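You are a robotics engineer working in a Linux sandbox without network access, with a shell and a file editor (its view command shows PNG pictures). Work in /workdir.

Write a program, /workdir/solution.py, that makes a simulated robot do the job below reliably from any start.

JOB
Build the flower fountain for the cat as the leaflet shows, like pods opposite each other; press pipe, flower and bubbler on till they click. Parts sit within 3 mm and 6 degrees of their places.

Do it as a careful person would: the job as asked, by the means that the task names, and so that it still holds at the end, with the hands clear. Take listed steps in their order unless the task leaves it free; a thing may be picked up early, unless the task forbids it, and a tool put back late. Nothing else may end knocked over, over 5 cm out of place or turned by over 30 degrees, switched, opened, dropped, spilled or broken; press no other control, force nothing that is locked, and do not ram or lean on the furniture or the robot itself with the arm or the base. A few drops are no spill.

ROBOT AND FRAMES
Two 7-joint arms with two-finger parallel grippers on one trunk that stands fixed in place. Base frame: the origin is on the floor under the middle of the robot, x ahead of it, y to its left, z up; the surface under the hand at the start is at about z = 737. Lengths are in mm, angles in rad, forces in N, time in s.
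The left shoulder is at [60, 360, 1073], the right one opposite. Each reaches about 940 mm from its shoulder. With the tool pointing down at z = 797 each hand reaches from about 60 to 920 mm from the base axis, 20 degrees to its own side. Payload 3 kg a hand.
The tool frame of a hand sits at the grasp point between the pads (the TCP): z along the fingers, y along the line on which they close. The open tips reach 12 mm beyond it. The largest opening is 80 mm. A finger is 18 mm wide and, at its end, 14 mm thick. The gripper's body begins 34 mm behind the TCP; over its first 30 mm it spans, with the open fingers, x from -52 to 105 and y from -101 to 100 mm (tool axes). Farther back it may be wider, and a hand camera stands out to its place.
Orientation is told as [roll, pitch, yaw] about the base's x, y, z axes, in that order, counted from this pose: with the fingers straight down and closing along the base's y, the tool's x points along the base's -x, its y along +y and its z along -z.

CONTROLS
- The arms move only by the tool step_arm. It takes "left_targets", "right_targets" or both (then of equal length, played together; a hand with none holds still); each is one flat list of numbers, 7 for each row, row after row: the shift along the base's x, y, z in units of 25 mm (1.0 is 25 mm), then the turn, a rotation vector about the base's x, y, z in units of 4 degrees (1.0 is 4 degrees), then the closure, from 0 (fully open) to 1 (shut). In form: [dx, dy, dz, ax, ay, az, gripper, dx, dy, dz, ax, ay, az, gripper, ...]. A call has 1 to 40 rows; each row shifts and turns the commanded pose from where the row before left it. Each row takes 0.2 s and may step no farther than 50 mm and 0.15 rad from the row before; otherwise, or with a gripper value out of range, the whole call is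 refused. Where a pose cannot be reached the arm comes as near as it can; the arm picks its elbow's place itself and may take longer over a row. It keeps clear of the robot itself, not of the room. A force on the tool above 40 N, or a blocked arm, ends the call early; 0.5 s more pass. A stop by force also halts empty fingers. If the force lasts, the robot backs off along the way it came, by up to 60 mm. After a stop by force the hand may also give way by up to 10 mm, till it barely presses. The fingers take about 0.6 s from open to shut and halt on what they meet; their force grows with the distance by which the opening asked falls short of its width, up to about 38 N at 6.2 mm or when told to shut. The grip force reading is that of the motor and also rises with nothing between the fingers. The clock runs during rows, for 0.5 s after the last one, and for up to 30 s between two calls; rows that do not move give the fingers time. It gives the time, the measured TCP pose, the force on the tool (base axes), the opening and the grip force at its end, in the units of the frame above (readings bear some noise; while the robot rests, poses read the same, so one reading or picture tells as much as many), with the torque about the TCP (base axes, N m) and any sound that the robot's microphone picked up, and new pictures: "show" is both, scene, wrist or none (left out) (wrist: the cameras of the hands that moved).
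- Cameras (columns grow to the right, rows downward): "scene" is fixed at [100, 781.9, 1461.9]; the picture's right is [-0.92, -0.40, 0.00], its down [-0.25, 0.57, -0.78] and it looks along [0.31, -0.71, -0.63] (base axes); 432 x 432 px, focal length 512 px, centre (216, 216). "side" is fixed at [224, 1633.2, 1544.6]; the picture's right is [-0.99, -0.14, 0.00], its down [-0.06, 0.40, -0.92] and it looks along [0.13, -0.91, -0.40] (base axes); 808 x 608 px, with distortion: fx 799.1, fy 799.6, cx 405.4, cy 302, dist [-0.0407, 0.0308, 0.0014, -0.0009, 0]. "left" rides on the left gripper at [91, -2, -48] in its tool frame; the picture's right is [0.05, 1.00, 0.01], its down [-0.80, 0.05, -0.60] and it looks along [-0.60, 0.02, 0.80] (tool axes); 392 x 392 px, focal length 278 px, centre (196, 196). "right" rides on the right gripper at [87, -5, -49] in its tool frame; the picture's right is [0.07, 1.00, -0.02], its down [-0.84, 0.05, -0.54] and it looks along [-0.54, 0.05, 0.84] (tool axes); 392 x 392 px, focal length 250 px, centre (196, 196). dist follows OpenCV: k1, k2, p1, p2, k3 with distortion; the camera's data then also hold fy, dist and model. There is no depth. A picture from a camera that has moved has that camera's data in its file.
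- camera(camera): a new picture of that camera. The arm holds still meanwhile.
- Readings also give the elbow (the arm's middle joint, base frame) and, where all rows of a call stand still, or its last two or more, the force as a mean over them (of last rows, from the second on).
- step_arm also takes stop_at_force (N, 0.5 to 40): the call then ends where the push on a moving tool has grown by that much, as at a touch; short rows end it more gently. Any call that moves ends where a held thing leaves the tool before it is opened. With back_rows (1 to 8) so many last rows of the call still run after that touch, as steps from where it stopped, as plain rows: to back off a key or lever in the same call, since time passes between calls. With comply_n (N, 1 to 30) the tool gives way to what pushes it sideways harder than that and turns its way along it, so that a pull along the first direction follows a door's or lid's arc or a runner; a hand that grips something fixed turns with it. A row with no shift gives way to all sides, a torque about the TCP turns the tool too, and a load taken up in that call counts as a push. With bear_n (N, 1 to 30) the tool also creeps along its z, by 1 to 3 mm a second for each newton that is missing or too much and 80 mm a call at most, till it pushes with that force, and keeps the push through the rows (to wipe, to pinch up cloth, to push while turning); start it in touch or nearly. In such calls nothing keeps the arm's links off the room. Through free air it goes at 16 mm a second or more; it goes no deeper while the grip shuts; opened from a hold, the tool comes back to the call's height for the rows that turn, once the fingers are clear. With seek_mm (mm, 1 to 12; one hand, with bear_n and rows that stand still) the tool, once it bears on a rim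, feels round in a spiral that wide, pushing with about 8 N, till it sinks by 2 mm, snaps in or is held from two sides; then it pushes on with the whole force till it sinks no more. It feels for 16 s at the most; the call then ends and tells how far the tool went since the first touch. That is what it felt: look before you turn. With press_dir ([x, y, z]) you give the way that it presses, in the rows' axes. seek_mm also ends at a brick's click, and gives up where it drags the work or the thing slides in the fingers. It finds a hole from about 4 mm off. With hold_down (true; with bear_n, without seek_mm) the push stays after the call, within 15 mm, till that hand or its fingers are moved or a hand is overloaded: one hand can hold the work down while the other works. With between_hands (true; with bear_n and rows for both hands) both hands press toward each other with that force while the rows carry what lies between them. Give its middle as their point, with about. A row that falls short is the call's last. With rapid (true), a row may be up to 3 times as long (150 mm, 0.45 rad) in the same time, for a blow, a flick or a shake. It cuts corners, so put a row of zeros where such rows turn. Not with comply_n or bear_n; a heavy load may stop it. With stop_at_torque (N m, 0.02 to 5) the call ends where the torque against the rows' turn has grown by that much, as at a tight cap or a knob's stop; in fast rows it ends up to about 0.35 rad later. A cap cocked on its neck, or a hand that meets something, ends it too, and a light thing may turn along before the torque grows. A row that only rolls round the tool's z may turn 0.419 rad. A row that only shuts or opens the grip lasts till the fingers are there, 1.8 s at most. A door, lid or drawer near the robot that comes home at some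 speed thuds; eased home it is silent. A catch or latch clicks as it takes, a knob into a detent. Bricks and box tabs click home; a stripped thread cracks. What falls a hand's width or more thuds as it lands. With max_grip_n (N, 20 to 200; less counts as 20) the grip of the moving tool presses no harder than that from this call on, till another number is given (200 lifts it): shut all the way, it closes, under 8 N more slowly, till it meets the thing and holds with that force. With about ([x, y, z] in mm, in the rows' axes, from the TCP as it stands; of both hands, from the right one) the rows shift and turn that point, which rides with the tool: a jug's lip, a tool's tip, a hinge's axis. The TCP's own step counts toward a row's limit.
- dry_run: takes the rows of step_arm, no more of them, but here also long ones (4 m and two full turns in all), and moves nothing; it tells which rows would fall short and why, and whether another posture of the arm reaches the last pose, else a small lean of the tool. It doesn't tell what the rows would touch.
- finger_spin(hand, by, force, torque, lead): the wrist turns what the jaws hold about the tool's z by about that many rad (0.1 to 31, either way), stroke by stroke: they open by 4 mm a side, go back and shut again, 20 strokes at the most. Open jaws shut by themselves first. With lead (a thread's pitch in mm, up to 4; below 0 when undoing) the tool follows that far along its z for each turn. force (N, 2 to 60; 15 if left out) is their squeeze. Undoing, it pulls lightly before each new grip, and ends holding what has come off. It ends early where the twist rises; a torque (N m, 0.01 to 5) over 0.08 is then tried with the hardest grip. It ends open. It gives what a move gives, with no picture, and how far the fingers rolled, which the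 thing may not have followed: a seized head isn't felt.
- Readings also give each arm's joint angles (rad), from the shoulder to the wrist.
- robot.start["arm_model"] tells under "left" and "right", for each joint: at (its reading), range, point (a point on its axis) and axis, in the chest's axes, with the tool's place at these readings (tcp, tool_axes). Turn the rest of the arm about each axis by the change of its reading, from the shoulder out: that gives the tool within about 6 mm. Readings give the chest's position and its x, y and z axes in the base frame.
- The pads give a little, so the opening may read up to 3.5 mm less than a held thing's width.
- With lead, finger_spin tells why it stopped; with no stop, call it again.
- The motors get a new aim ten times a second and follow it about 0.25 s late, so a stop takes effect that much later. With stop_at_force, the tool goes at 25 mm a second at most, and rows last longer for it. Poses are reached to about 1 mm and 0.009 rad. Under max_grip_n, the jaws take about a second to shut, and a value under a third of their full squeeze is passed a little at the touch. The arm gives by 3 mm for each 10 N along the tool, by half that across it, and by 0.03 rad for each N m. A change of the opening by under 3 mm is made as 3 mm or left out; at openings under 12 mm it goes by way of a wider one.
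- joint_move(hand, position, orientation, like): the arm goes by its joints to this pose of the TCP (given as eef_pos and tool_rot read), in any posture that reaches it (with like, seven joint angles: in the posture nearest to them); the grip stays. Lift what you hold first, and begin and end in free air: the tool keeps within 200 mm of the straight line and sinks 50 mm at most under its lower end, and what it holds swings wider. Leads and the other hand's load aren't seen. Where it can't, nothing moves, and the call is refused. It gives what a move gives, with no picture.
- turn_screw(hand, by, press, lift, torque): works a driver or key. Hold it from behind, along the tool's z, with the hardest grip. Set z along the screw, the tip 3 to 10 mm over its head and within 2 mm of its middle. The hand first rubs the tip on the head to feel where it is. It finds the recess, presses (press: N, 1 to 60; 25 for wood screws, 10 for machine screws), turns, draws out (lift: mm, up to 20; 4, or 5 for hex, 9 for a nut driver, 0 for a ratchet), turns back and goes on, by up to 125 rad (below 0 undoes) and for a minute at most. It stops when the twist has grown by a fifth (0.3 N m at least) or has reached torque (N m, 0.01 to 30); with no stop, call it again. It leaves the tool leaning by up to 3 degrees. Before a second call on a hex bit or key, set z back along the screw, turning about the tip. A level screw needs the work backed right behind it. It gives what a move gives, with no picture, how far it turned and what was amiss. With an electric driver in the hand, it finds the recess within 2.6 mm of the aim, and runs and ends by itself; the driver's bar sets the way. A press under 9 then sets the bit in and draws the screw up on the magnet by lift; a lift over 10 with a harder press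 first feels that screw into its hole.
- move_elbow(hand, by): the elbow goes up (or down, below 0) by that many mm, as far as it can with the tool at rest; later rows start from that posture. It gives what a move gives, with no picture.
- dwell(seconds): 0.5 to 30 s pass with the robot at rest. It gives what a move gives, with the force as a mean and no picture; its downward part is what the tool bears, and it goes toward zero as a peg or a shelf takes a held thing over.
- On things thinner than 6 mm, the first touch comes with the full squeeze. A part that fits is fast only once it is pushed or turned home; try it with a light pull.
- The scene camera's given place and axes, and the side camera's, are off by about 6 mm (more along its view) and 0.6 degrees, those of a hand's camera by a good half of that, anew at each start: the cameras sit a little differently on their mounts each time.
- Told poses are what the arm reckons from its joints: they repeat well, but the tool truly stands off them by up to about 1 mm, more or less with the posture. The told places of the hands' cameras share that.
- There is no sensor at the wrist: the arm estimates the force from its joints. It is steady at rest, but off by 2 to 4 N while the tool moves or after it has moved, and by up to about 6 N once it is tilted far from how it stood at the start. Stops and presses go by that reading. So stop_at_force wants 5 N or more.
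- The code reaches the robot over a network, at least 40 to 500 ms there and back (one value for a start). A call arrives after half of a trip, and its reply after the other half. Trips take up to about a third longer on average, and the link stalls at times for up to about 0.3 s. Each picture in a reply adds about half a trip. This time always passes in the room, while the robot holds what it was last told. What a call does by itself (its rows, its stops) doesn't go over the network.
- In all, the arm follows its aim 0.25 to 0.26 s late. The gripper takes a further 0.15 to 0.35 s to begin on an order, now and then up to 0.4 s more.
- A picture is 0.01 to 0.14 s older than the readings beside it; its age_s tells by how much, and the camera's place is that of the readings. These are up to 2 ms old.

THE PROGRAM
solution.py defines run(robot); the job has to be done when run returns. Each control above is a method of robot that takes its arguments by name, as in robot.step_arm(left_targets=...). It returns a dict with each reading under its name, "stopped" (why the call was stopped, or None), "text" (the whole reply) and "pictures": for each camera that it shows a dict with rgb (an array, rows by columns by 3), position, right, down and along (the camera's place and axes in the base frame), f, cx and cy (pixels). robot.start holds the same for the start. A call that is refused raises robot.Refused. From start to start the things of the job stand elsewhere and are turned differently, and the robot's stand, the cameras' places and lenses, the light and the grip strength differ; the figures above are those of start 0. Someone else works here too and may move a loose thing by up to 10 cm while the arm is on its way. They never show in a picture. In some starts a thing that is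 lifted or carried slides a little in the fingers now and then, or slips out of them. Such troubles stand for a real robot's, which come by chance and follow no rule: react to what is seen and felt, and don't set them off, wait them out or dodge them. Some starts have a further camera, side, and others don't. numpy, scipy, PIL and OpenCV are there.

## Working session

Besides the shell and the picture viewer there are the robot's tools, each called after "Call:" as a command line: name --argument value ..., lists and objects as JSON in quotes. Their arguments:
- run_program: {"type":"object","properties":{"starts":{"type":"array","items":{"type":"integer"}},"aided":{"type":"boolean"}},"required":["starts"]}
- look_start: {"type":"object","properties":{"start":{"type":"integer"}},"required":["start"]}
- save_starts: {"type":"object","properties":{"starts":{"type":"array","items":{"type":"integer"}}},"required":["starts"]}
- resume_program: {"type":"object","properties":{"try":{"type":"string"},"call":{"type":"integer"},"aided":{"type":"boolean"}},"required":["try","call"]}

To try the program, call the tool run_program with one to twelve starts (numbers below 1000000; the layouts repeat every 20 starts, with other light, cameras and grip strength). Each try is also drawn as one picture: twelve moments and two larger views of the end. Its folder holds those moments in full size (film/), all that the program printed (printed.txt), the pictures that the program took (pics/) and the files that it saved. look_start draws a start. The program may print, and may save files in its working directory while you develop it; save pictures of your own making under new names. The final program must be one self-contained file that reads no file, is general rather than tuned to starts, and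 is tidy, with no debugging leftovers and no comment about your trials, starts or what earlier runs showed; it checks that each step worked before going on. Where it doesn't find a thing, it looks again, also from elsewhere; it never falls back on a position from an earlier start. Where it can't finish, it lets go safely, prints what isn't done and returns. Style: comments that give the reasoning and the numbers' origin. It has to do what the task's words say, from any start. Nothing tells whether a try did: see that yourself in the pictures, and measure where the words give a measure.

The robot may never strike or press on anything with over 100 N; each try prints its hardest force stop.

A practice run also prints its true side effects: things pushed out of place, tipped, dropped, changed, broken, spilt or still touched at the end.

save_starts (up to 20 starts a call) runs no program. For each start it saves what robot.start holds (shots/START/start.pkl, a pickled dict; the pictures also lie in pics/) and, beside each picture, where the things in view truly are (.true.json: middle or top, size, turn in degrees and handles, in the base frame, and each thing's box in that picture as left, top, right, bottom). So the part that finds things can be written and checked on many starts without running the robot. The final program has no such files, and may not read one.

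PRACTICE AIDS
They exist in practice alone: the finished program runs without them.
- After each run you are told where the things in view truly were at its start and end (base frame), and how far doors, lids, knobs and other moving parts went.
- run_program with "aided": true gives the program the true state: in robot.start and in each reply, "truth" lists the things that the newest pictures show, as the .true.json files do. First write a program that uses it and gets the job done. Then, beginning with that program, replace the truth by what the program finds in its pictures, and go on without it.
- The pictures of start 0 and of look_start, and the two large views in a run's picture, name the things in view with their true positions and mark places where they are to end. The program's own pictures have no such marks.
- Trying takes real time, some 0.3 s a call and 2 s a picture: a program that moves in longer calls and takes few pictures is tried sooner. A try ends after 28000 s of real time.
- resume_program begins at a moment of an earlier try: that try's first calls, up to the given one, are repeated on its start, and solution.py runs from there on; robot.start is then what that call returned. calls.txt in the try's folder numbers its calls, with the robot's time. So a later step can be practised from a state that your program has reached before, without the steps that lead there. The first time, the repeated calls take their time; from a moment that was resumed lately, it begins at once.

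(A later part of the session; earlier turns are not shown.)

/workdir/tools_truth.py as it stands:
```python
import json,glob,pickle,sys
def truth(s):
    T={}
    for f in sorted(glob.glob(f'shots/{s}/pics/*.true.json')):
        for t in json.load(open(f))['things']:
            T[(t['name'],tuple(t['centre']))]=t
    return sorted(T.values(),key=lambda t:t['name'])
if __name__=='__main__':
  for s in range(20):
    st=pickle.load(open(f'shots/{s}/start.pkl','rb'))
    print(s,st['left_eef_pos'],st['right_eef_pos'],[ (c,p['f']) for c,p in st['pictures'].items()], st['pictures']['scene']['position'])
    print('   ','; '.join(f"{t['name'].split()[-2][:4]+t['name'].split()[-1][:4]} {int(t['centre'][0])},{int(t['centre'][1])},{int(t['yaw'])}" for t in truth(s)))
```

View /workdir/v/m0.png

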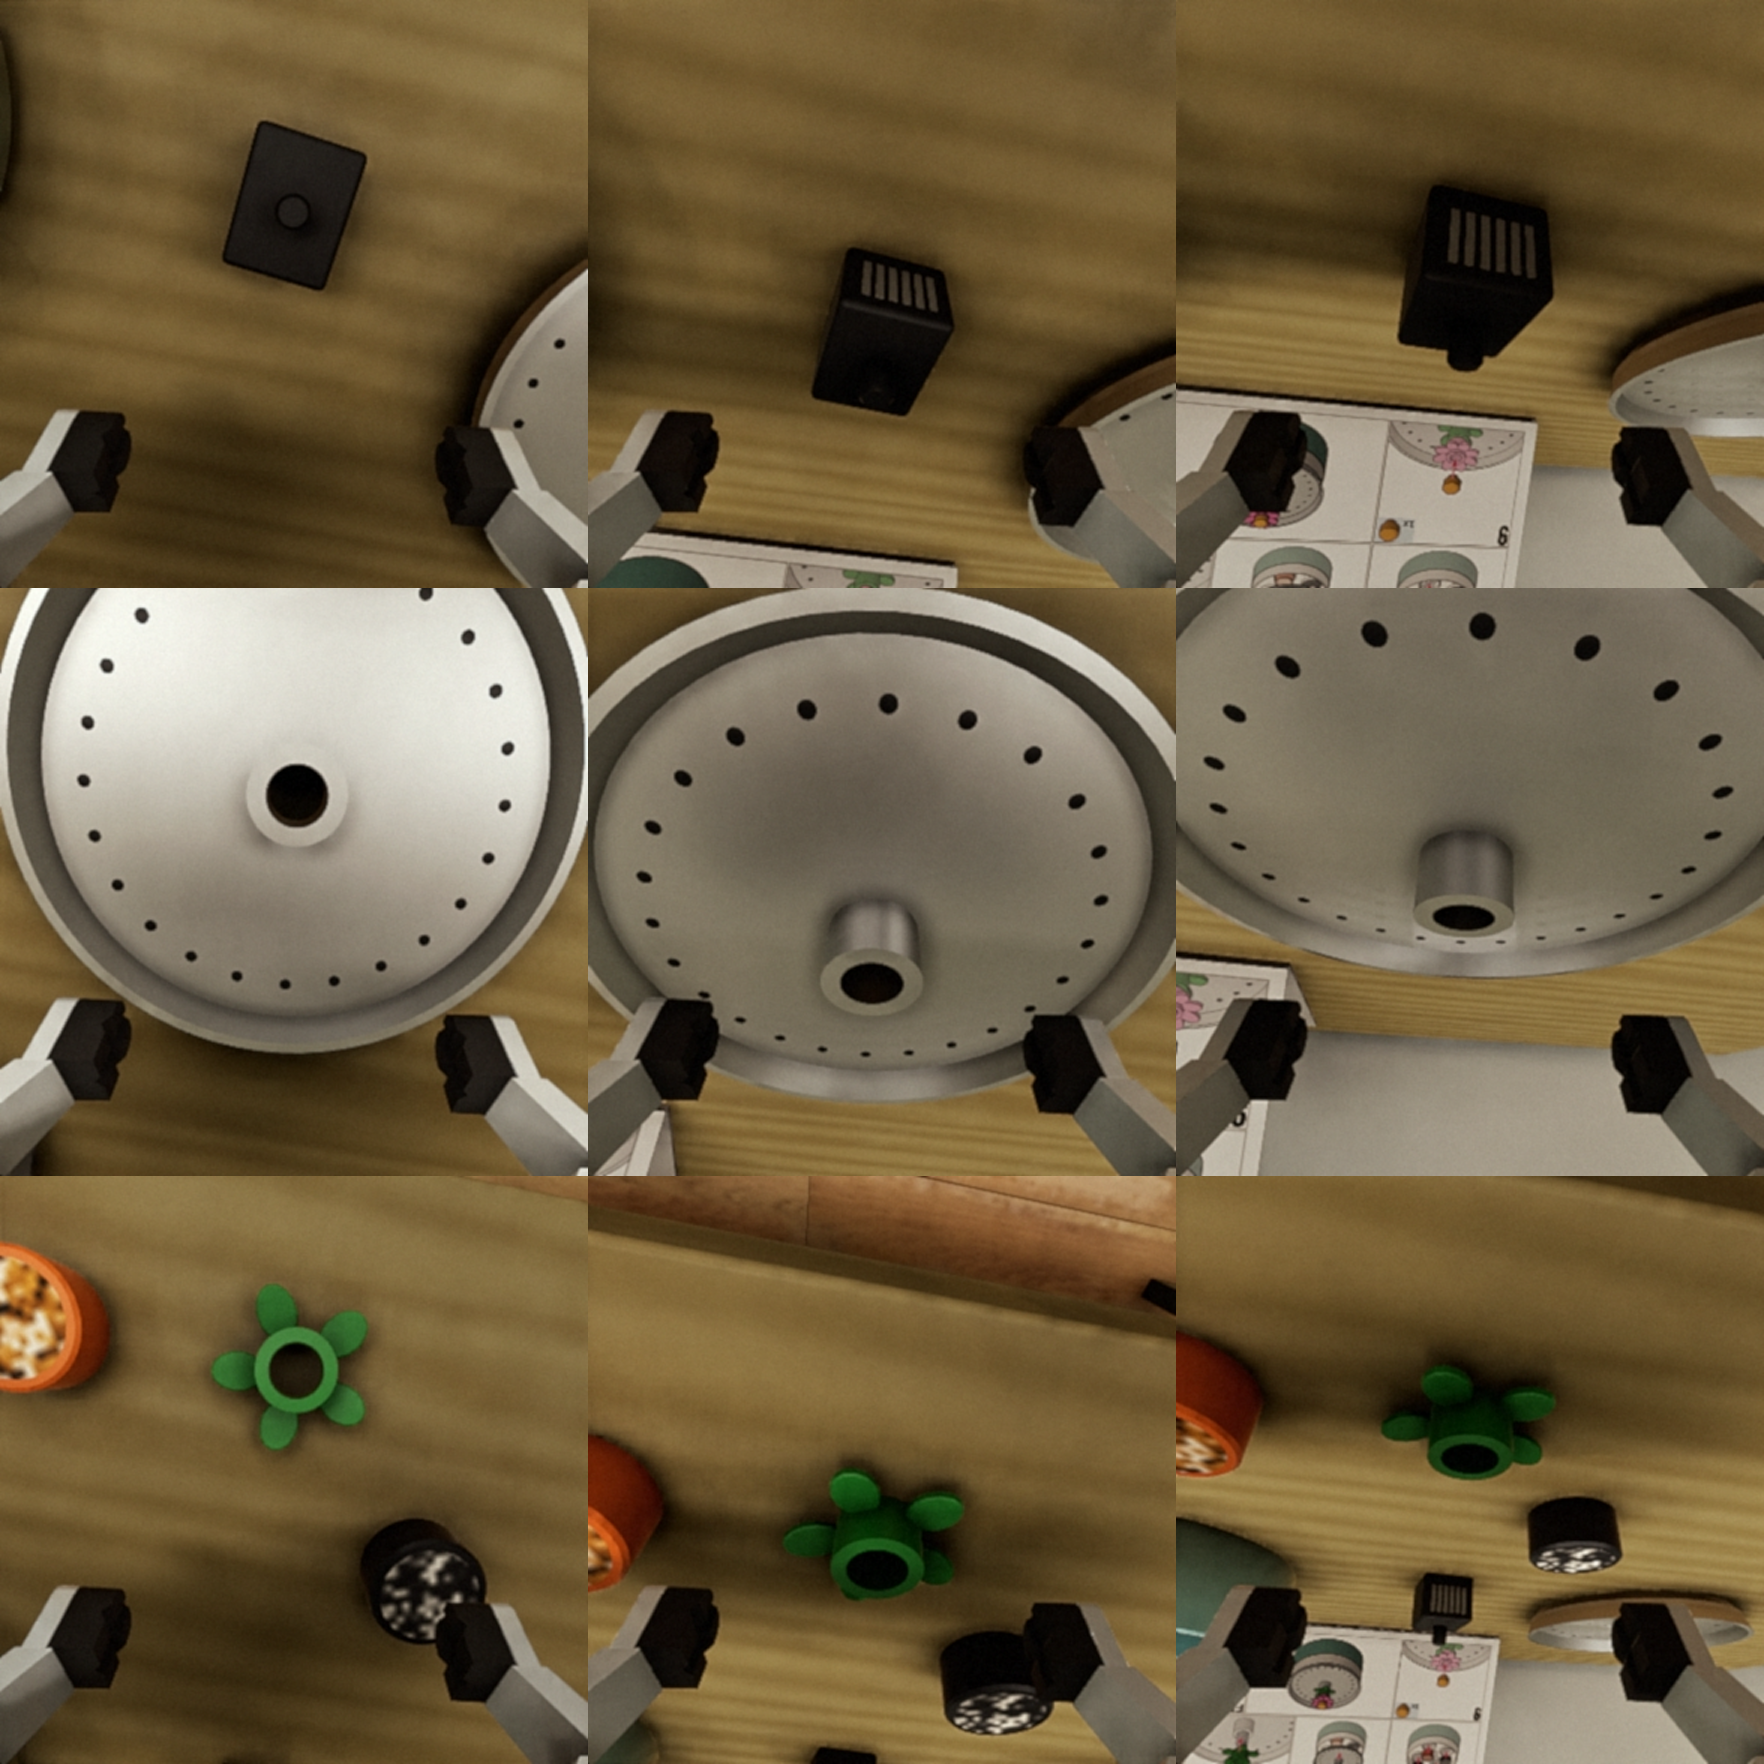

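View /workdir/v/m1.png

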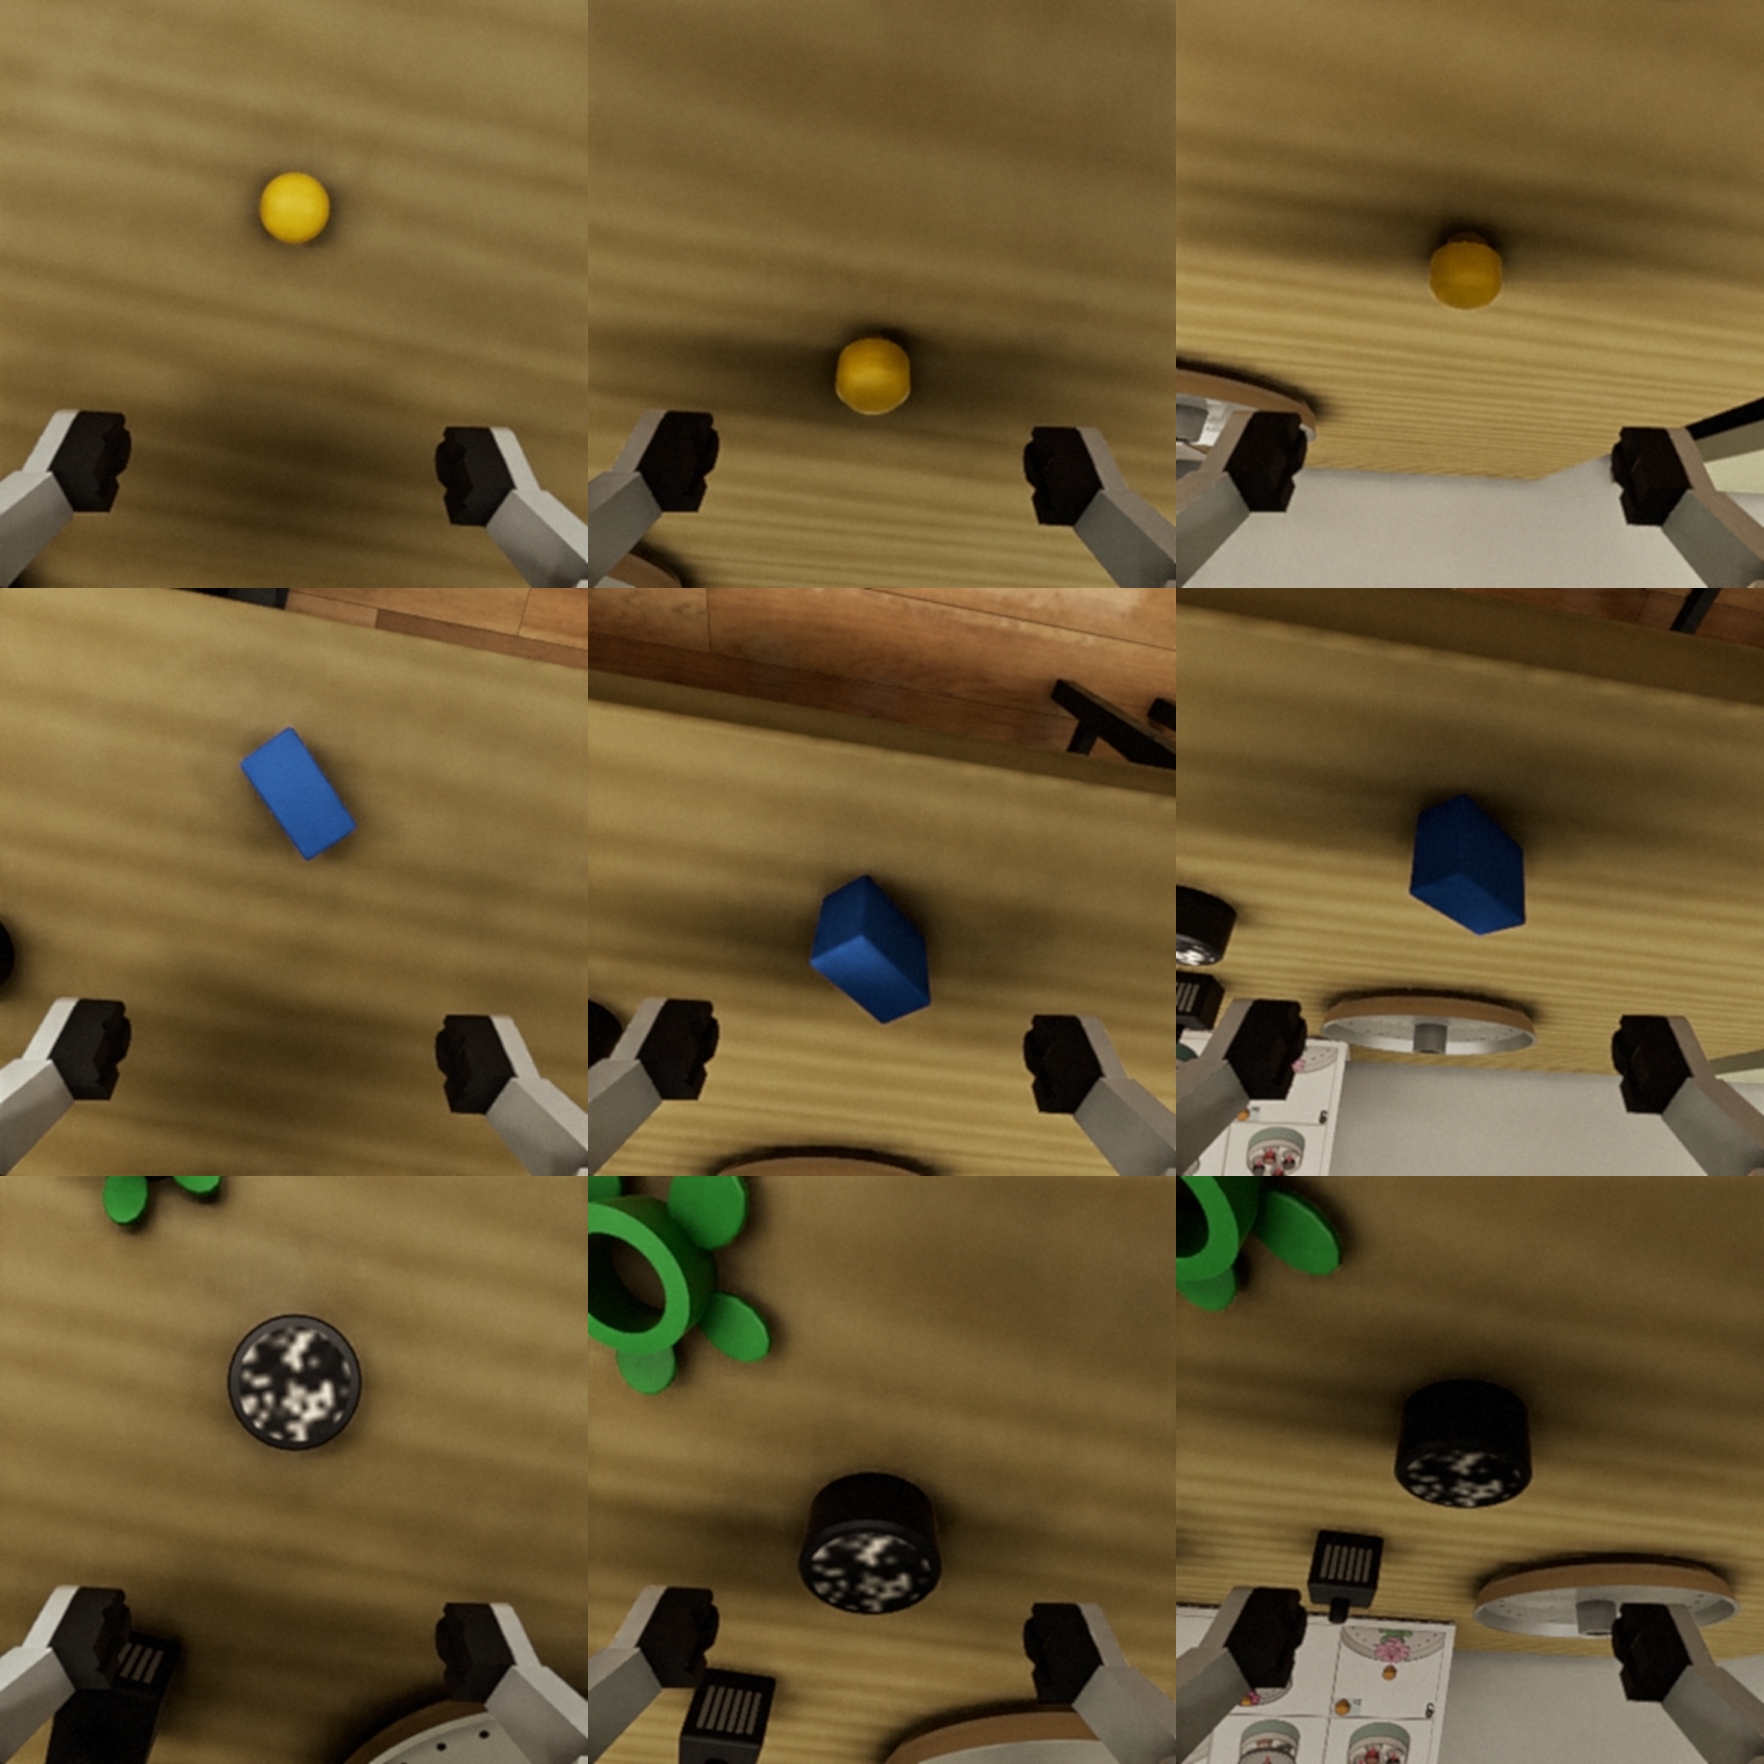

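View /workdir/v/m.png

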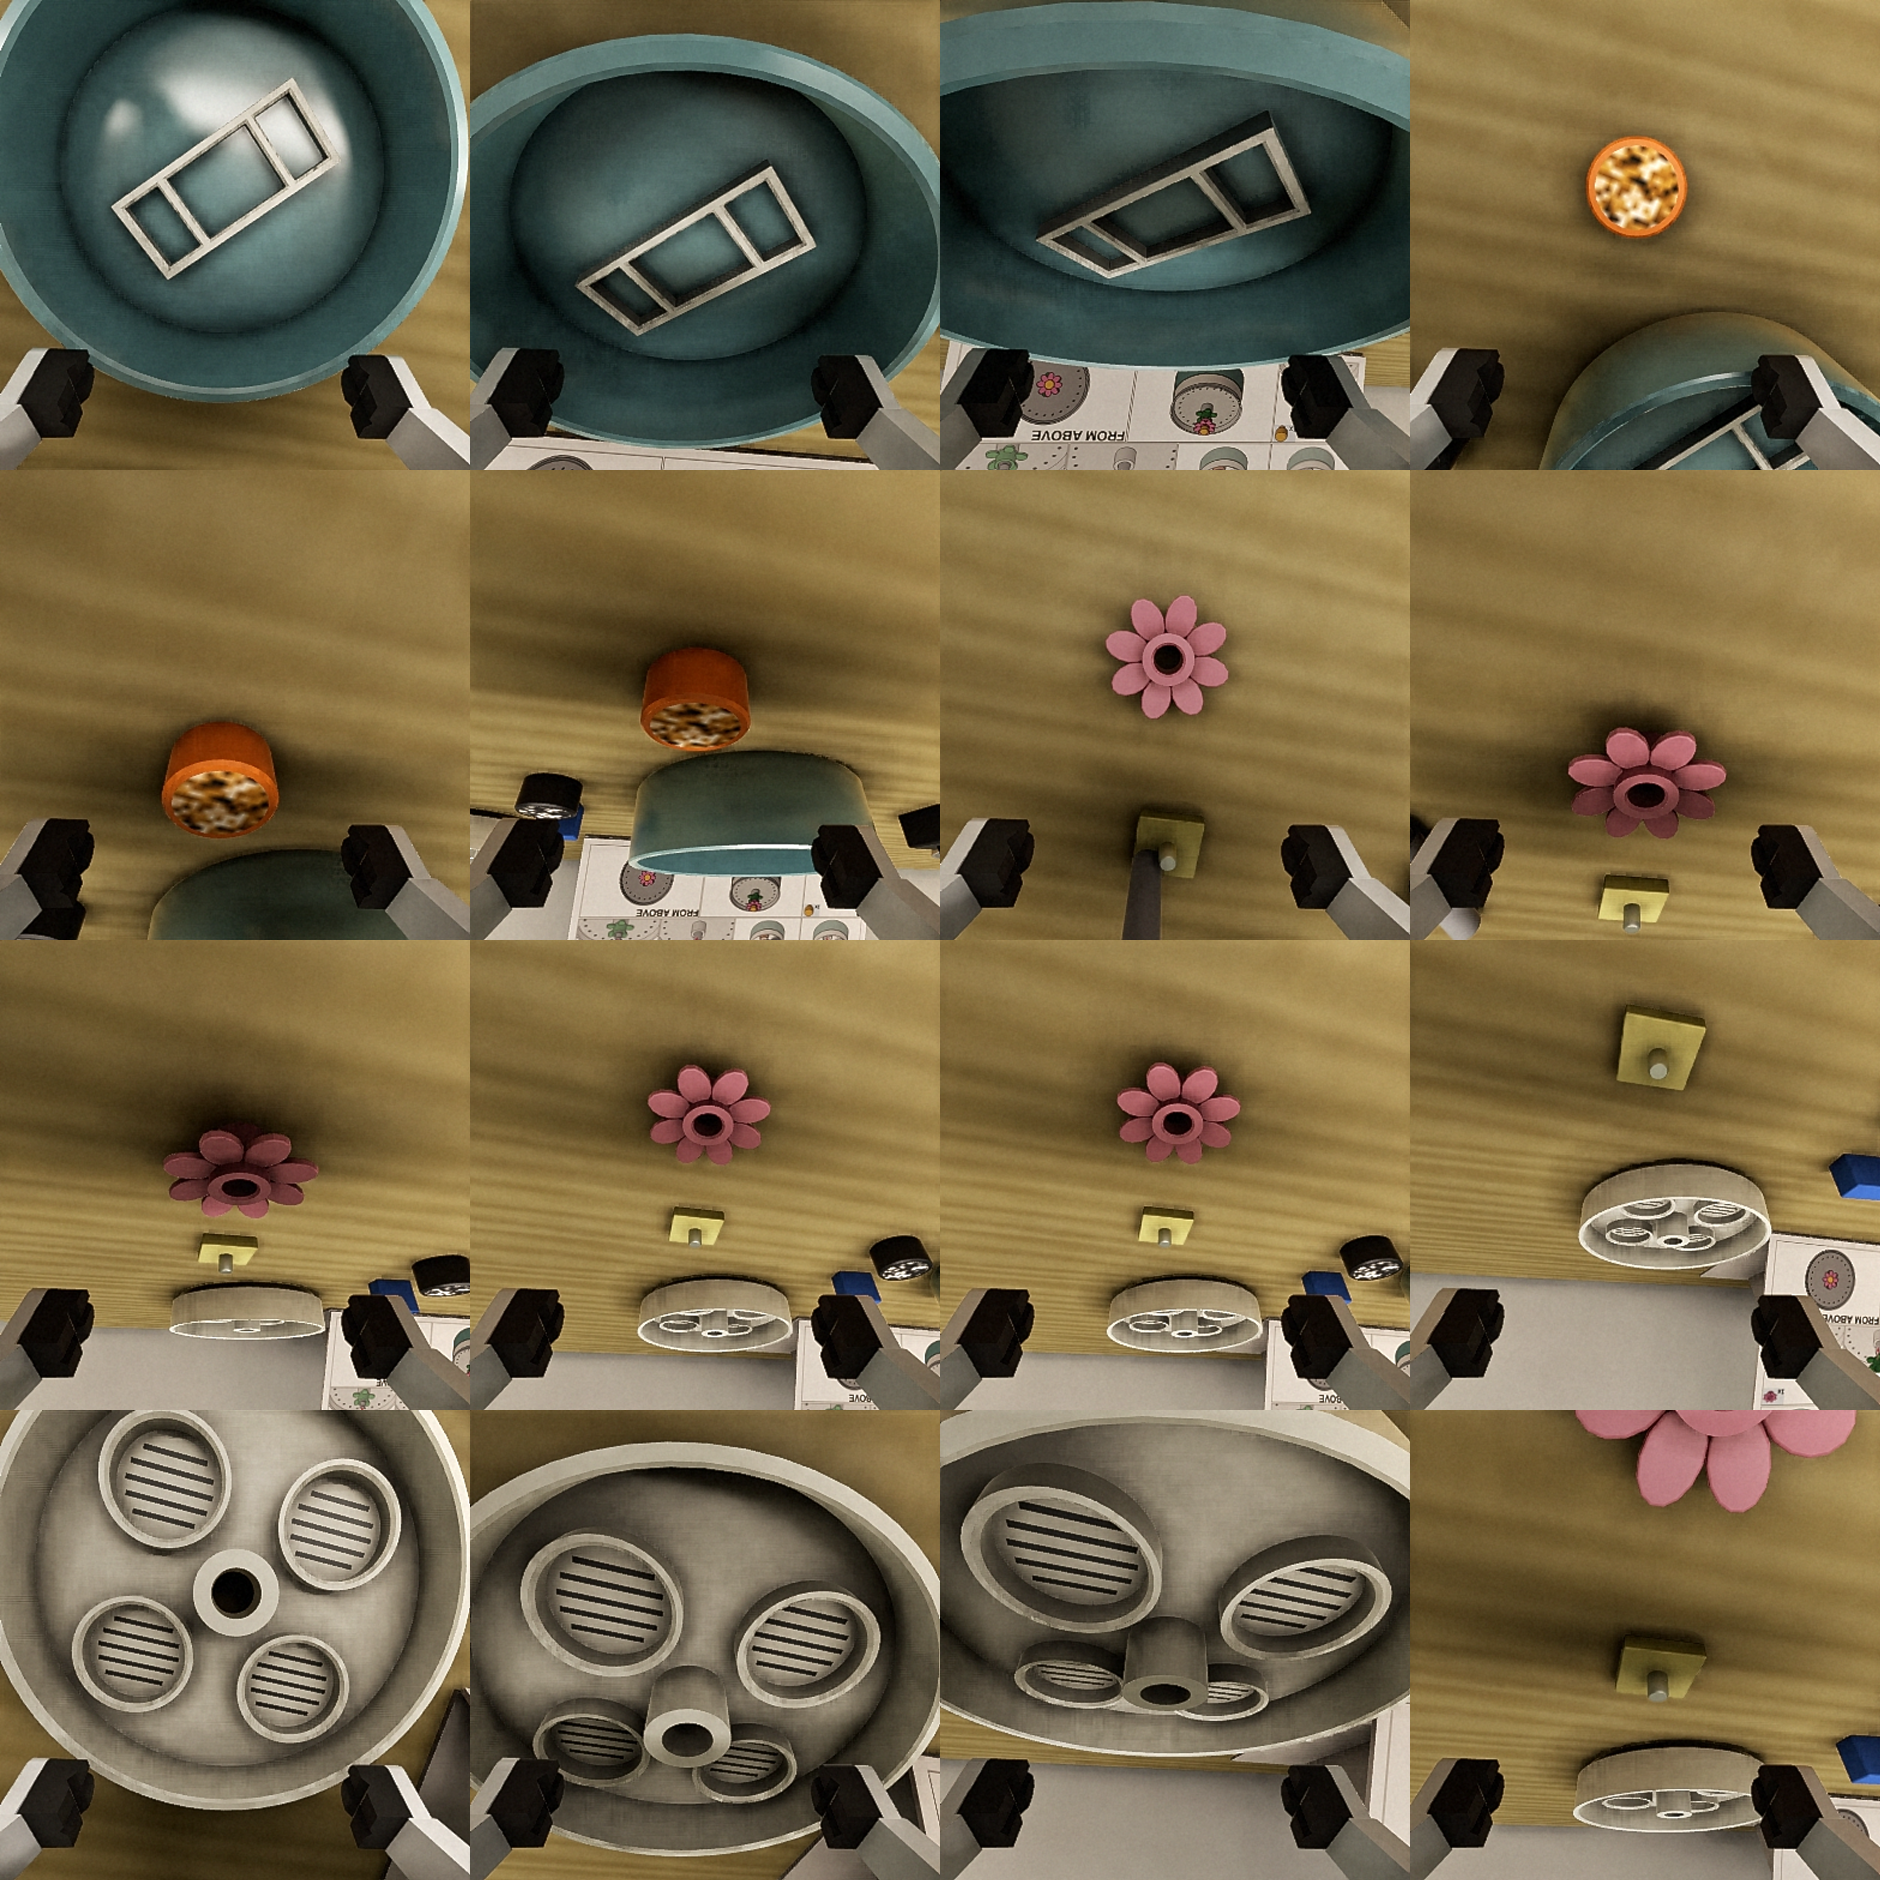

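Call:
save_starts --starts '[20,21,22,23,24,25,26,27,28,29,30,31,32,33,34,35,36,37,38,39]'

```text
shots/20: start.pkl, pics/000_scene.true.json, pics/000_right.true.json, pics/000_left.true.json, pics/000_side.true.json
shots/21: start.pkl, pics/000_scene.true.json, pics/000_right.true.json, pics/000_left.true.json, pics/000_side.true.json
shots/22: start.pkl, pics/000_scene.true.json, pics/000_right.true.json, pics/000_left.true.json, pics/000_side.true.json
shots/23: start.pkl, pics/000_scene.true.json, pics/000_right.true.json, pics/000_left.true.json, pics/000_side.true.json
shots/24: start.pkl, pics/000_scene.true.json, pics/000_right.true.json, pics/000_left.true.json, pics/000_side.true.json
shots/25: start.pkl, pics/000_scene.true.json, pics/000_right.true.json, pics/000_left.true.json, pics/000_side.true.json
shots/26: start.pkl, pics/000_scene.true.json, pics/000_right.true.json, pics/000_left.true.json, pics/000_side.true.json
shots/27: start.pkl, pics/000_scene.true.json, pics/000_right.true.json, pics/000_left.true.json, pics/000_side.true.json
shots/28: start.pkl, pics/000_scene.true.json, pics/000_right.true.json, pics/000_left.true.json, pics/000_side.true.json
shots/29: start.pkl, pics/000_scene.true.json, pics/000_right.true.json, pics/000_left.true.json, pics/000_side.true.json
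shots/30: start.pkl, pics/000_scene.true.json, pics/000_right.true.json, pics/000_left.true.json, pics/000_side.true.json
shots/31: start.pkl, pics/000_scene.true.json, pics/000_right.true.json, pics/000_left.true.json, pics/000_side.true.json
shots/32: start.pkl, pics/000_scene.true.json, pics/000_right.true.json, pics/000_left.true.json, pics/000_side.true.json
shots/33: start.pkl, pics/000_scene.true.json, pics/000_right.true.json, pics/000_left.true.json, pics/000_side.true.json
shots/34: start.pkl, pics/000_scene.true.json, pics/000_right.true.json, pics/000_left.true.json, pics/000_side.true.json
shots/35: start.pkl, pics/000_scene.true.json, pics/000_right.true.json, pics/000_left.true.json, pics/000_side.true.json
shots/36: start.pkl, pics/000_scene.true.json, pics/000_right.true.json, pics/000_left.true.json, pics/000_side.true.json
shots/37: start.pkl, pics/000_scene.true.json, pics/000_right.true.json, pics/000_left.true.json, pics/000_side.true.json
shots/38: start.pkl, pics/000_scene.true.json, pics/000_right.true.json, pics/000_left.true.json, pics/000_side.true.json
shots/39: start.pkl, pics/000_scene.true.json, pics/000_right.true.json, pics/000_left.true.json, pics/000_side.true.json
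```

```bash
cd /workdir; python3 - <<'E'
import pickle,numpy as np
from tools_truth import truth
for s in (0,20,5,25,8,28):
    print(s,'; '.join(f"{t['name'].split()[-1][:4]} {int(t['centre'][0])},{int(t['centre'][1])},{int(t['yaw'])}" for t in truth(s)))
np.set_printoptions(precision=2,suppress=True,linewidth=200)
C=[];
for s in range(40):
    st=pickle.load(open(f'shots/{s}/start.pkl','rb'))
    for h in('left','right'):
        p=st['pictures'][h]
        C.append(list(p['position']-st[h+'_eef_pos'])+list(p['along'])+[p['right'][0],p['f'],p['cx'],'dist' in p,p['rgb'].shape[0],'side' in st['pictures'],'dist' in st['pictures']['scene']])
C=np.array(C,float); print(C.min(0));print(C.max(0));print(C.mean(0))
SL=np.array([60,360]);SR=np.array([60,-360])
for s in range(40):
    T=truth(s); d=lambda t:(np.linalg.norm(t['centre'][:2]-SL),np.linalg.norm(t['centre'][:2]-SR))
    b=[t for t in T if 'basin' in t['name']][0]; P=[t for t in T if 'leaflet' not in t['name']]
    pipe=[t for t in T if 'pipe' in t['name']]
    gap=min((np.linalg.norm(np.subtract(a['centre'][:2],c['centre'][:2]))-max(a['size'][:2])/2-max(c['size'][:2])/2) for a in P for c in P if a is not c)
    print(s,len(P),'basin %d %d'%d(b),'min %d max %d'%(min(min(d(t)) for t in P),max(min(d(t)) for t in P)),'gap %d'%gap, end=' | ' if s%2==0 else '\n')
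E
```

```text
0 pod 448,143,103; pod 519,-245,61; dish 648,243,75; carr 665,-385,170; spou 388,-421,-15; basi 536,-100,-52; leaf 839,-81,-101; pump 569,82,-14; coll 380,94,-15; bloc 385,265,128; bloc 577,-257,-4; pod 392,-147,72; pod 368,13,113; pipe 501,-427,-88; bubb 453,432,175
20 pod 448,143,103; pod 519,-245,61; dish 648,243,75; carr 665,-385,170; spou 388,-421,-15; basi 536,-100,-52; leaf 839,-81,-101; pump 569,82,-14; coll 380,94,-15; bloc 385,265,128; bloc 577,-257,-4; pod 392,-147,72; pod 368,13,113; pipe 501,-427,-88; bubb 453,432,175
5 pod 553,-469,-124; pod 614,80,15; dish 780,-279,166; carr 770,286,21; spou 576,6,5; basi 749,-72,-133; leaf 1001,-157,-94; pump 645,-297,-49; coll 700,111,125; bloc 541,-44,35; bloc 498,-7,6; pod 525,312,32; pod 516,-405,109; pipe 678,-425,-92; bubb 579,-144,-109
25 pod 553,-469,-124; pod 614,80,15; dish 780,-278,166; carr 770,286,21; spou 576,7,5; basi 749,-72,-133; pump 645,-297,-49; coll 700,111,125; bloc 541,-44,35; bloc 498,-7,6; pod 525,312,32; pod 516,-405,109; pipe 679,-425,-92; bubb 580,-144,-109
8 pod 494,175,126; pod 701,240,-92; dish 518,498,-87; carr 752,-181,-92; spou 604,287,-61; basi 726,70,-40; pump 524,55,-173; coll 594,-139,21; bloc 548,11,128; bloc 443,125,-70; pod 516,362,145; pod 902,-272,-26; pipe 739,-307,-92; bubb 529,-69,-67
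28 pod 494,175,126; pod 701,240,-92; dish 518,498,-87; carr 752,-181,-92; spou 604,287,-61; basi 726,70,-40; leaf 943,49,-79; pump 524,55,-173; coll 594,-139,21; bloc 548,11,128; bloc 443,125,-70; pod 516,362,145; pod 902,-272,-26; pipe 739,-307,-92; bubb 529,-69,-67
[-95.    -6.3   47.2    0.49  -0.07  -0.87  -0.11 239.1  196.     0.   392.     1.     0.  ]
[-82.1    6.4   54.9    0.63   0.07  -0.78   0.11 301.6  196.     0.   392.     1.     0.  ]
[-89.22  -0.18  51.12   0.56  -0.    -0.82  -0.   269.16 196.     0.   392.     1.     0.  ]
0 14 basin 661 542 min 333 max 605 gap 22 | 1 14 basin 579 606 min 315 max 585 gap 29
2 14 basin 608 704 min 342 max 748 gap 32 | 3 14 basin 733 645 min 391 max 645 gap 20
4 14 basin 665 645 min 336 max 645 gap 21 | 5 14 basin 813 746 min 458 max 746 gap 16
6 14 basin 528 754 min 279 max 706 gap 27 | 7 14 basin 514 657 min 288 max 723 gap 16
8 14 basin 726 792 min 449 max 846 gap 11 | 9 14 basin 774 682 min 340 max 786 gap 19
10 14 basin 618 737 min 414 max 705 gap 25 | 11 14 basin 663 688 min 307 max 663 gap 26
12 14 basin 531 728 min 301 max 651 gap 25 | 13 14 basin 596 720 min 315 max 691 gap 25
14 14 basin 765 681 min 412 max 718 gap 34 | 15 14 basin 727 810 min 410 max 727 gap 15
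16 14 basin 736 629 min 387 max 782 gap 26 | 17 14 basin 660 686 min 268 max 660 gap 29
18 14 basin 787 644 min 377 max 749 gap 25 | 19 14 basin 670 702 min 350 max 708 gap 20
20 14 basin 661 542 min 333 max 605 gap 22 | 21 14 basin 579 606 min 313 max 585 gap 31
22 14 basin 608 704 min 342 max 748 gap 32 | 23 14 basin 733 645 min 391 max 645 gap 20
24 14 basin 665 645 min 336 max 645 gap 21 | 25 14 basin 813 746 min 458 max 746 gap 16
26 14 basin 528 753 min 279 max 706 gap 26 | 27 14 basin 722 652 min 382 max 817 gap 16
28 14 basin 726 792 min 449 max 846 gap 11 | 29 14 basin 774 682 min 340 max 786 gap 19
30 14 basin 618 737 min 414 max 705 gap 25 | 31 14 basin 663 688 min 307 max 663 gap 26
32 14 basin 531 728 min 301 max 651 gap 25 | 33 14 basin 597 721 min 315 max 691 gap 25
34 14 basin 765 681 min 412 max 718 gap 34 | 35 14 basin 727 810 min 410 max 727 gap 15
36 14 basin 736 629 min 387 max 782 gap 26 | 37 14 basin 660 686 min 268 max 660 gap 29
38 14 basin 787 644 min 377 max 749 gap 25 | 39 14 basin 670 702 min 350 max 708 gap 20
```

```bash
cd /workdir; cat > lib0.py <<'E'
import numpy as np, pickle, math
from scipy.spatial.transform import Rotation as Rot
np.set_printoptions(precision=2,suppress=True,linewidth=200)
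R0=np.diag([-1.,1.,-1.])
H=('left','right')
class Bot:
    def __init__(s,robot):
        s.r=robot; s.last=robot.start
        if 'left_width' not in s.last: s.last=robot.dwell(seconds=0.5)
        s.grip={h:min(1,max(0,1-s.last[h+'_width']/80)) for h in H}
        s.shots=[]
        s.cp={h:s.pos(h) for h in H}; s.cr={h:s.rot(h) for h in H}
    def pos(s,h): return np.array(s.last[h+'_eef_pos'],float)
    def rot(s,h): return Rot.from_euler('xyz',s.last[h+'_tool_rot'])
    def F(s,h): return np.array(s.last[h+'_contact_force'],float)
    def step(s,h,rows,**k):
        s.last=s.r.step_arm(**{h+'_targets':[float(x) for r in rows for x in r]},**k)
        for r in rows:
            s.cp[h]=s.cp[h]+25*np.array(r[:3]); s.cr[h]=Rot.from_rotvec(np.radians(4*np.array(r[3:6])))*s.cr[h]
        if s.last['stopped'] or 'bear_n' in k or 'comply_n' in k:
            if s.last['stopped']: print('STOP',s.last['stopped'])
            s.cp[h]=s.pos(h); s.cr[h]=s.rot(h)
        return s.last
    def move(s,h,p=None,rpy=None,grip=None,step=40,wait=0,**k):
        p=s.cp[h] if p is None else np.array(p,float)
        d=p-s.cp[h]
        rv=np.zeros(3) if rpy is None else (Rot.from_euler('xyz',rpy)*s.cr[h].inv()).as_rotvec()
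        if grip is not None: s.grip[h]=grip
        n=max(1,math.ceil(np.linalg.norm(d)/step),math.ceil(np.linalg.norm(rv)/0.14))
        row=list(d/n/25)+list(np.degrees(rv)/n/4)+[s.grip[h]]
        rows=[row]*n+[[0]*6+[s.grip[h]]]*wait
        while rows:
            r=s.step(h,rows[:40],**k); rows=rows[40:]
            if r['stopped']: break
        return r
    def show(s,h,tag=''):
        L=s.last
        extra=[l for l in L['text'].split('\n') if not l.startswith(('left','right','chest','time_s'))]
        print(tag,'t',L['time_s'],'pos',s.pos(h),'err',s.pos(h)-s.cp[h],'rerr',np.degrees((s.rot(h)*s.cr[h].inv()).as_rotvec()),'F',s.F(h),'w',L[h+'_width'],L[h+'_grip_force'],extra or '')
    def shot(s,h,tag=''):
        r=s.r.camera(camera=h)
        p=dict(r['pictures'][h]); p['tag']=tag; p['hand']=h; p['truth']=r.get('truth')
        for a in H:
            p[a+'_pos']=s.pos(a); p[a+'_rpy']=s.last[a+'_tool_rot']; p[a+'_w']=s.last[a+'_width']; p[a+'_q']=s.last[a+'_joint angles']
        s.shots.append(p); pickle.dump(s.shots,open('shots.pkl','wb'))
        return r
    def truth(s,n): return [t for t in s.last['truth'] if n in t['name']]
    def aim(s,h,target,dist,pitch,yaw):
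        R=Rot.from_euler('xyz',[0,pitch,yaw]).as_matrix()@R0
        return np.array(target)-R@(np.array([89,0,-51.])+dist*np.array([-.5,0,.866])),[0,pitch,yaw]
E
cat lib0.py > solution.py; cat >> solution.py <<'E'
def run(robot):
    b=Bot(robot)
    T=robot.start['truth']
    def get(n): return [t for t in T if n in t['name']]
    B=np.array(get('basin')[0]['centre']); z0=get('basin')[0]['foot_top_z'][0]; B[2]=z0+10
    park={'left':[450,550,1050],'right':[450,-550,1050]}
    b.move('right',park['right'])
    for h,sy in(('left',360),('right',-360)):
        az=math.atan2(B[1]-sy,B[0]-60)
        for dist,pitch,dy in((230,0,0),(230,0,-1.4),(230,.5,-1.4),(230,.5,0),(330,.5,0),(230,.5,1.4),(230,0,1.4)):
            p,r=b.aim(h,B,dist,pitch,az+dy)
            b.move(h,p,r); b.show(h,'cal'); b.shot(h,'cal')
        b.move(h,[B[0],B[1],z0+130],[0,0,az]); b.show(h,'above'); b.shot(h,'cal')
        b.move(h,[B[0],B[1],z0+80],step=15); b.show(h,'low'); b.shot(h,'cal')
        if h=='left':
            for i in range(2): b.move(h); b.show(h,'zero')
            for i in range(4): b.move(h,b.cp[h]+[.3,0,0]); b.show(h,'+.3')
            for i in range(4): b.move(h,b.cp[h]+[-.3,.3,0]); b.show(h,'-.3')
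        b.move(h,grip=.5,wait=3); b.shot(h,'f40'); b.show(h); b.move(h,grip=1,wait=3); b.shot(h,'f0'); b.show(h)
        b.move(h,[B[0],B[1],z0+200],grip=0); b.move(h,park[h],[0,0,0])
    h='right'; P=np.array(get('pipe')[0]['centre'])
    for pitch,yaw,d in((0,0,190),(.5,0,190),(0,1.3,190)):
        p,r=b.aim(h,P+[0,0,10],d,pitch,yaw); b.move(h,p,r); b.shot(h,'pipe')
    b.move(h,[P[0],P[1],z0+140],[0,0,-.6]);b.move(h,[P[0],P[1],z0+125],[0,-.3,-.6],step=10); b.shot(h,'pipe')
    b.move(h,[P[0],P[1],z0+200],[0,0,0])
    b.move('right',[500,-130,1000],[0,0,0])
    b.move('left',[500,130,1060],[0,0,-math.pi/2]);b.move('left',[500,100,1060],[0,-.9,-math.pi/2]); b.shot('left','hand')
    b.move('right',None,[0,0,math.pi/2]); b.shot('left','hand')
E
```

```text
(no output)
```

Call:
run_program --starts '[0]' --aided true

```text
start 0: the program ran to its end; ended at 103 s after 75 calls; force stops 1, the hardest at 52 N; side effects: none; picture: runs/006_start0/film.png
truly, at the start (base frame, mm): fountain pump middle [569.0, 82.0, 758.0], turned -14.0 degrees; pump foam block middle [385.0, 265.0, 751.0], turned 128.0 degrees; pump foam block middle [577.0, -257.0, 751.0], turned -4.0 degrees; filter carrier middle [665.0, -385.0, 754.0], turned 170.0 degrees; charcoal pod middle [448.0, 143.0, 748.0], turned 103.0 degrees; resin pod middle [392.0, -147.0, 748.0], turned 72.0 degrees; charcoal pod middle [519.0, -245.0, 748.0], turned 61.0 degrees; resin pod middle [368.0, 13.0, 748.0], turned 113.0 degrees; drinking dish middle [648.0, 243.0, 752.0], turned 75.0 degrees; leaf collar middle [380.0, 94.0, 745.0], turned -15.0 degrees; riser pipe middle [501.0, -427.0, 793.0], turned -88.0 degrees; flower spout middle [388.0, -421.0, 748.0], turned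 -15.0 degrees; spout bubbler middle [453.0, 432.0, 748.0], turned 175.0 degrees; fountain basin middle [536.0, -100.0, 763.0], turned -52.0 degrees; fountain leaflet middle [839.0, -81.0, 870.0], turned -101.0 degrees
truly, at the end (base frame, mm): fountain pump middle [569.0, 82.0, 758.0], turned -14.0 degrees; pump foam block middle [385.0, 265.0, 751.0], turned 128.0 degrees; pump foam block middle [577.0, -257.0, 751.0], turned -4.0 degrees; filter carrier middle [665.0, -385.0, 754.0], turned 170.0 degrees; charcoal pod middle [448.0, 143.0, 748.0], turned 103.0 degrees; resin pod middle [392.0, -147.0, 748.0], turned 72.0 degrees; charcoal pod middle [519.0, -245.0, 748.0], turned 61.0 degrees; resin pod middle [368.0, 13.0, 748.0], turned 113.0 degrees; drinking dish middle [648.0, 243.0, 752.0], turned 75.0 degrees; leaf collar middle [380.0, 94.0, 745.0], turned -15.0 degrees; riser pipe middle [501.0, -427.0, 793.0], turned -88.0 degrees; flower spout middle [388.0, -421.0, 748.0], turned -15.0 degrees; spout bubbler middle [453.0, 432.0, 748.0], turned 175.0 degrees; fountain basin middle [534.0, -100.0, 763.0], turned -53.0 degrees; fountain leaflet middle [839.0, -81.0, 870.0], turned -101.0 degrees
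 0.11] F [ 0.2 -0.8  1. ] w 80.0 0.0 ['stops so far: 1, the hardest at 52 N']
-.3 t 31.0 pos [ 525.  -101.3  765.3] err [0.5 0.1 0.5] rerr [ 0.06 -0.1   0.11] F [ 0.2 -0.8  1. ] w 80.0 0.1 ['stops so far: 1, the hardest at 52 N']
-.3 t 31.9 pos [524.7 -99.8 764.9] err [0.5 1.3 0.1] rerr [-0.11  0.07  0.29] F [-0.7 -0.7  1.7] w 80.0 0.0 ['stops so far: 1, the hardest at 52 N']
-.3 t 32.8 pos [ 524.7 -100.3  764.9] err [0.8 0.5 0.1] rerr [-0.    0.    0.23] F [-0.2 -1.1  0.7] w 80.0 0.0 ['stops so far: 1, the hardest at 52 N']
 t 34.9 pos [ 524.7 -100.3  764.9] err [0.8 0.5 0.1] rerr [-0.   -0.    0.11] F [-0.4 -1.2  0.5] w 40.0 0.0 ['stops so far: 1, the hardest at 52 N']
 t 37.1 pos [ 524.6 -100.3  764.9] err [0.7 0.5 0.1] rerr [-0.   -0.    0.11] F [ 0.  -1.  -0.2] w 0.0 29.8 ['stops so far: 1, the hardest at 52 N']
cal t 47.3 pos [ 513.3 -111.9  895.7] err [0.12 0.56 0.52] rerr [-0.2  -0.11  0.06] F [ 1.2 -0.9 -0.2] w 80.0 0.1 ['stops so far: 1, the hardest at 52 N']
cal t 50.5 pos [520.2 -79.5 896. ] err [0.36 0.13 0.82] rerr [0. 0. 0.] F [-0.1 -0.3 -1.5] w 80.0 0.0 ['stops so far: 1, the hardest at 52 N']
cal t 52.4 pos [ 566.5 -137.2  890.2] err [0.53 0.58 0.69] rerr [-0.11  0.04  0.12] F [ 0.5 -0.6  0.3] w 80.0 0.1 ['stops so far: 1, the hardest at 52 N']
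cal t 55.4 pos [577.8 -76.3 889.8] err [-0.52  0.58  0.29] rerr [-0.06 -0.1   0.23] F [ 1.9 -0.8 -1.2] w 80.0 0.0 ['stops so far: 1, the hardest at 52 N']
cal t 57.0 pos [575.6 -77.4 990.2] err [-0.65  0.61  0.72] rerr [-0.01 -0.2  -0.11] F [ 0.1 -1.7 -1.1] w 80.0 0.1 ['stops so far: 1, the hardest at 52 N']
cal t 59.9 pos [519.5 -53.2 889.7] err [-0.91  1.16  0.19] rerr [0.05 0.39 0.44] F [ 0.9 -0.8 -1.3] w 80.0 0.1 ['stops so far: 1, the hardest at 52 N']
cal t 61.8 pos [ 544.1 -123.   896.1] err [-0.3   1.6   0.92] rerr [-0.11 -0.04  0.23] F [ 1.1 -0.7 -0.5] w 80.0 0.0 ['stops so far: 1, the hardest at 52 N']
above t 64.8 pos [536.1 -98.6 867.6] err [0.1 1.4 0.6] rerr [-0.1  -0.05 -0.05] F [ 2.1 -0.9 -0.5] w 80.0 0.0 ['stops so far: 1, the hardest at 52 N']
low t 66.5 pos [536.2 -98.4 817.6] err [0.2 1.6 0.6] rerr [-0.1  -0.06  0.18] F [ 1.4 -0.2  0.7] w 80.0 0.0 ['stops so far: 1, the hardest at 52 N']
 t 68.7 pos [535.8 -98.8 817.1] err [-0.2  1.2  0.1] rerr [-0.1  -0.06  0.18] F [ 0.9 -0.4  0. ] w 40.0 0.1 ['stops so far: 1, the hardest at 52 N']
 t 70.9 pos [535.8 -98.8 817.1] err [-0.2  1.2  0.1] rerr [-0.1  -0.06  0.18] F [ 0.9 -0.3  0. ] w 0.0 29.6 ['stops so far: 1, the hardest at 52 N']
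```

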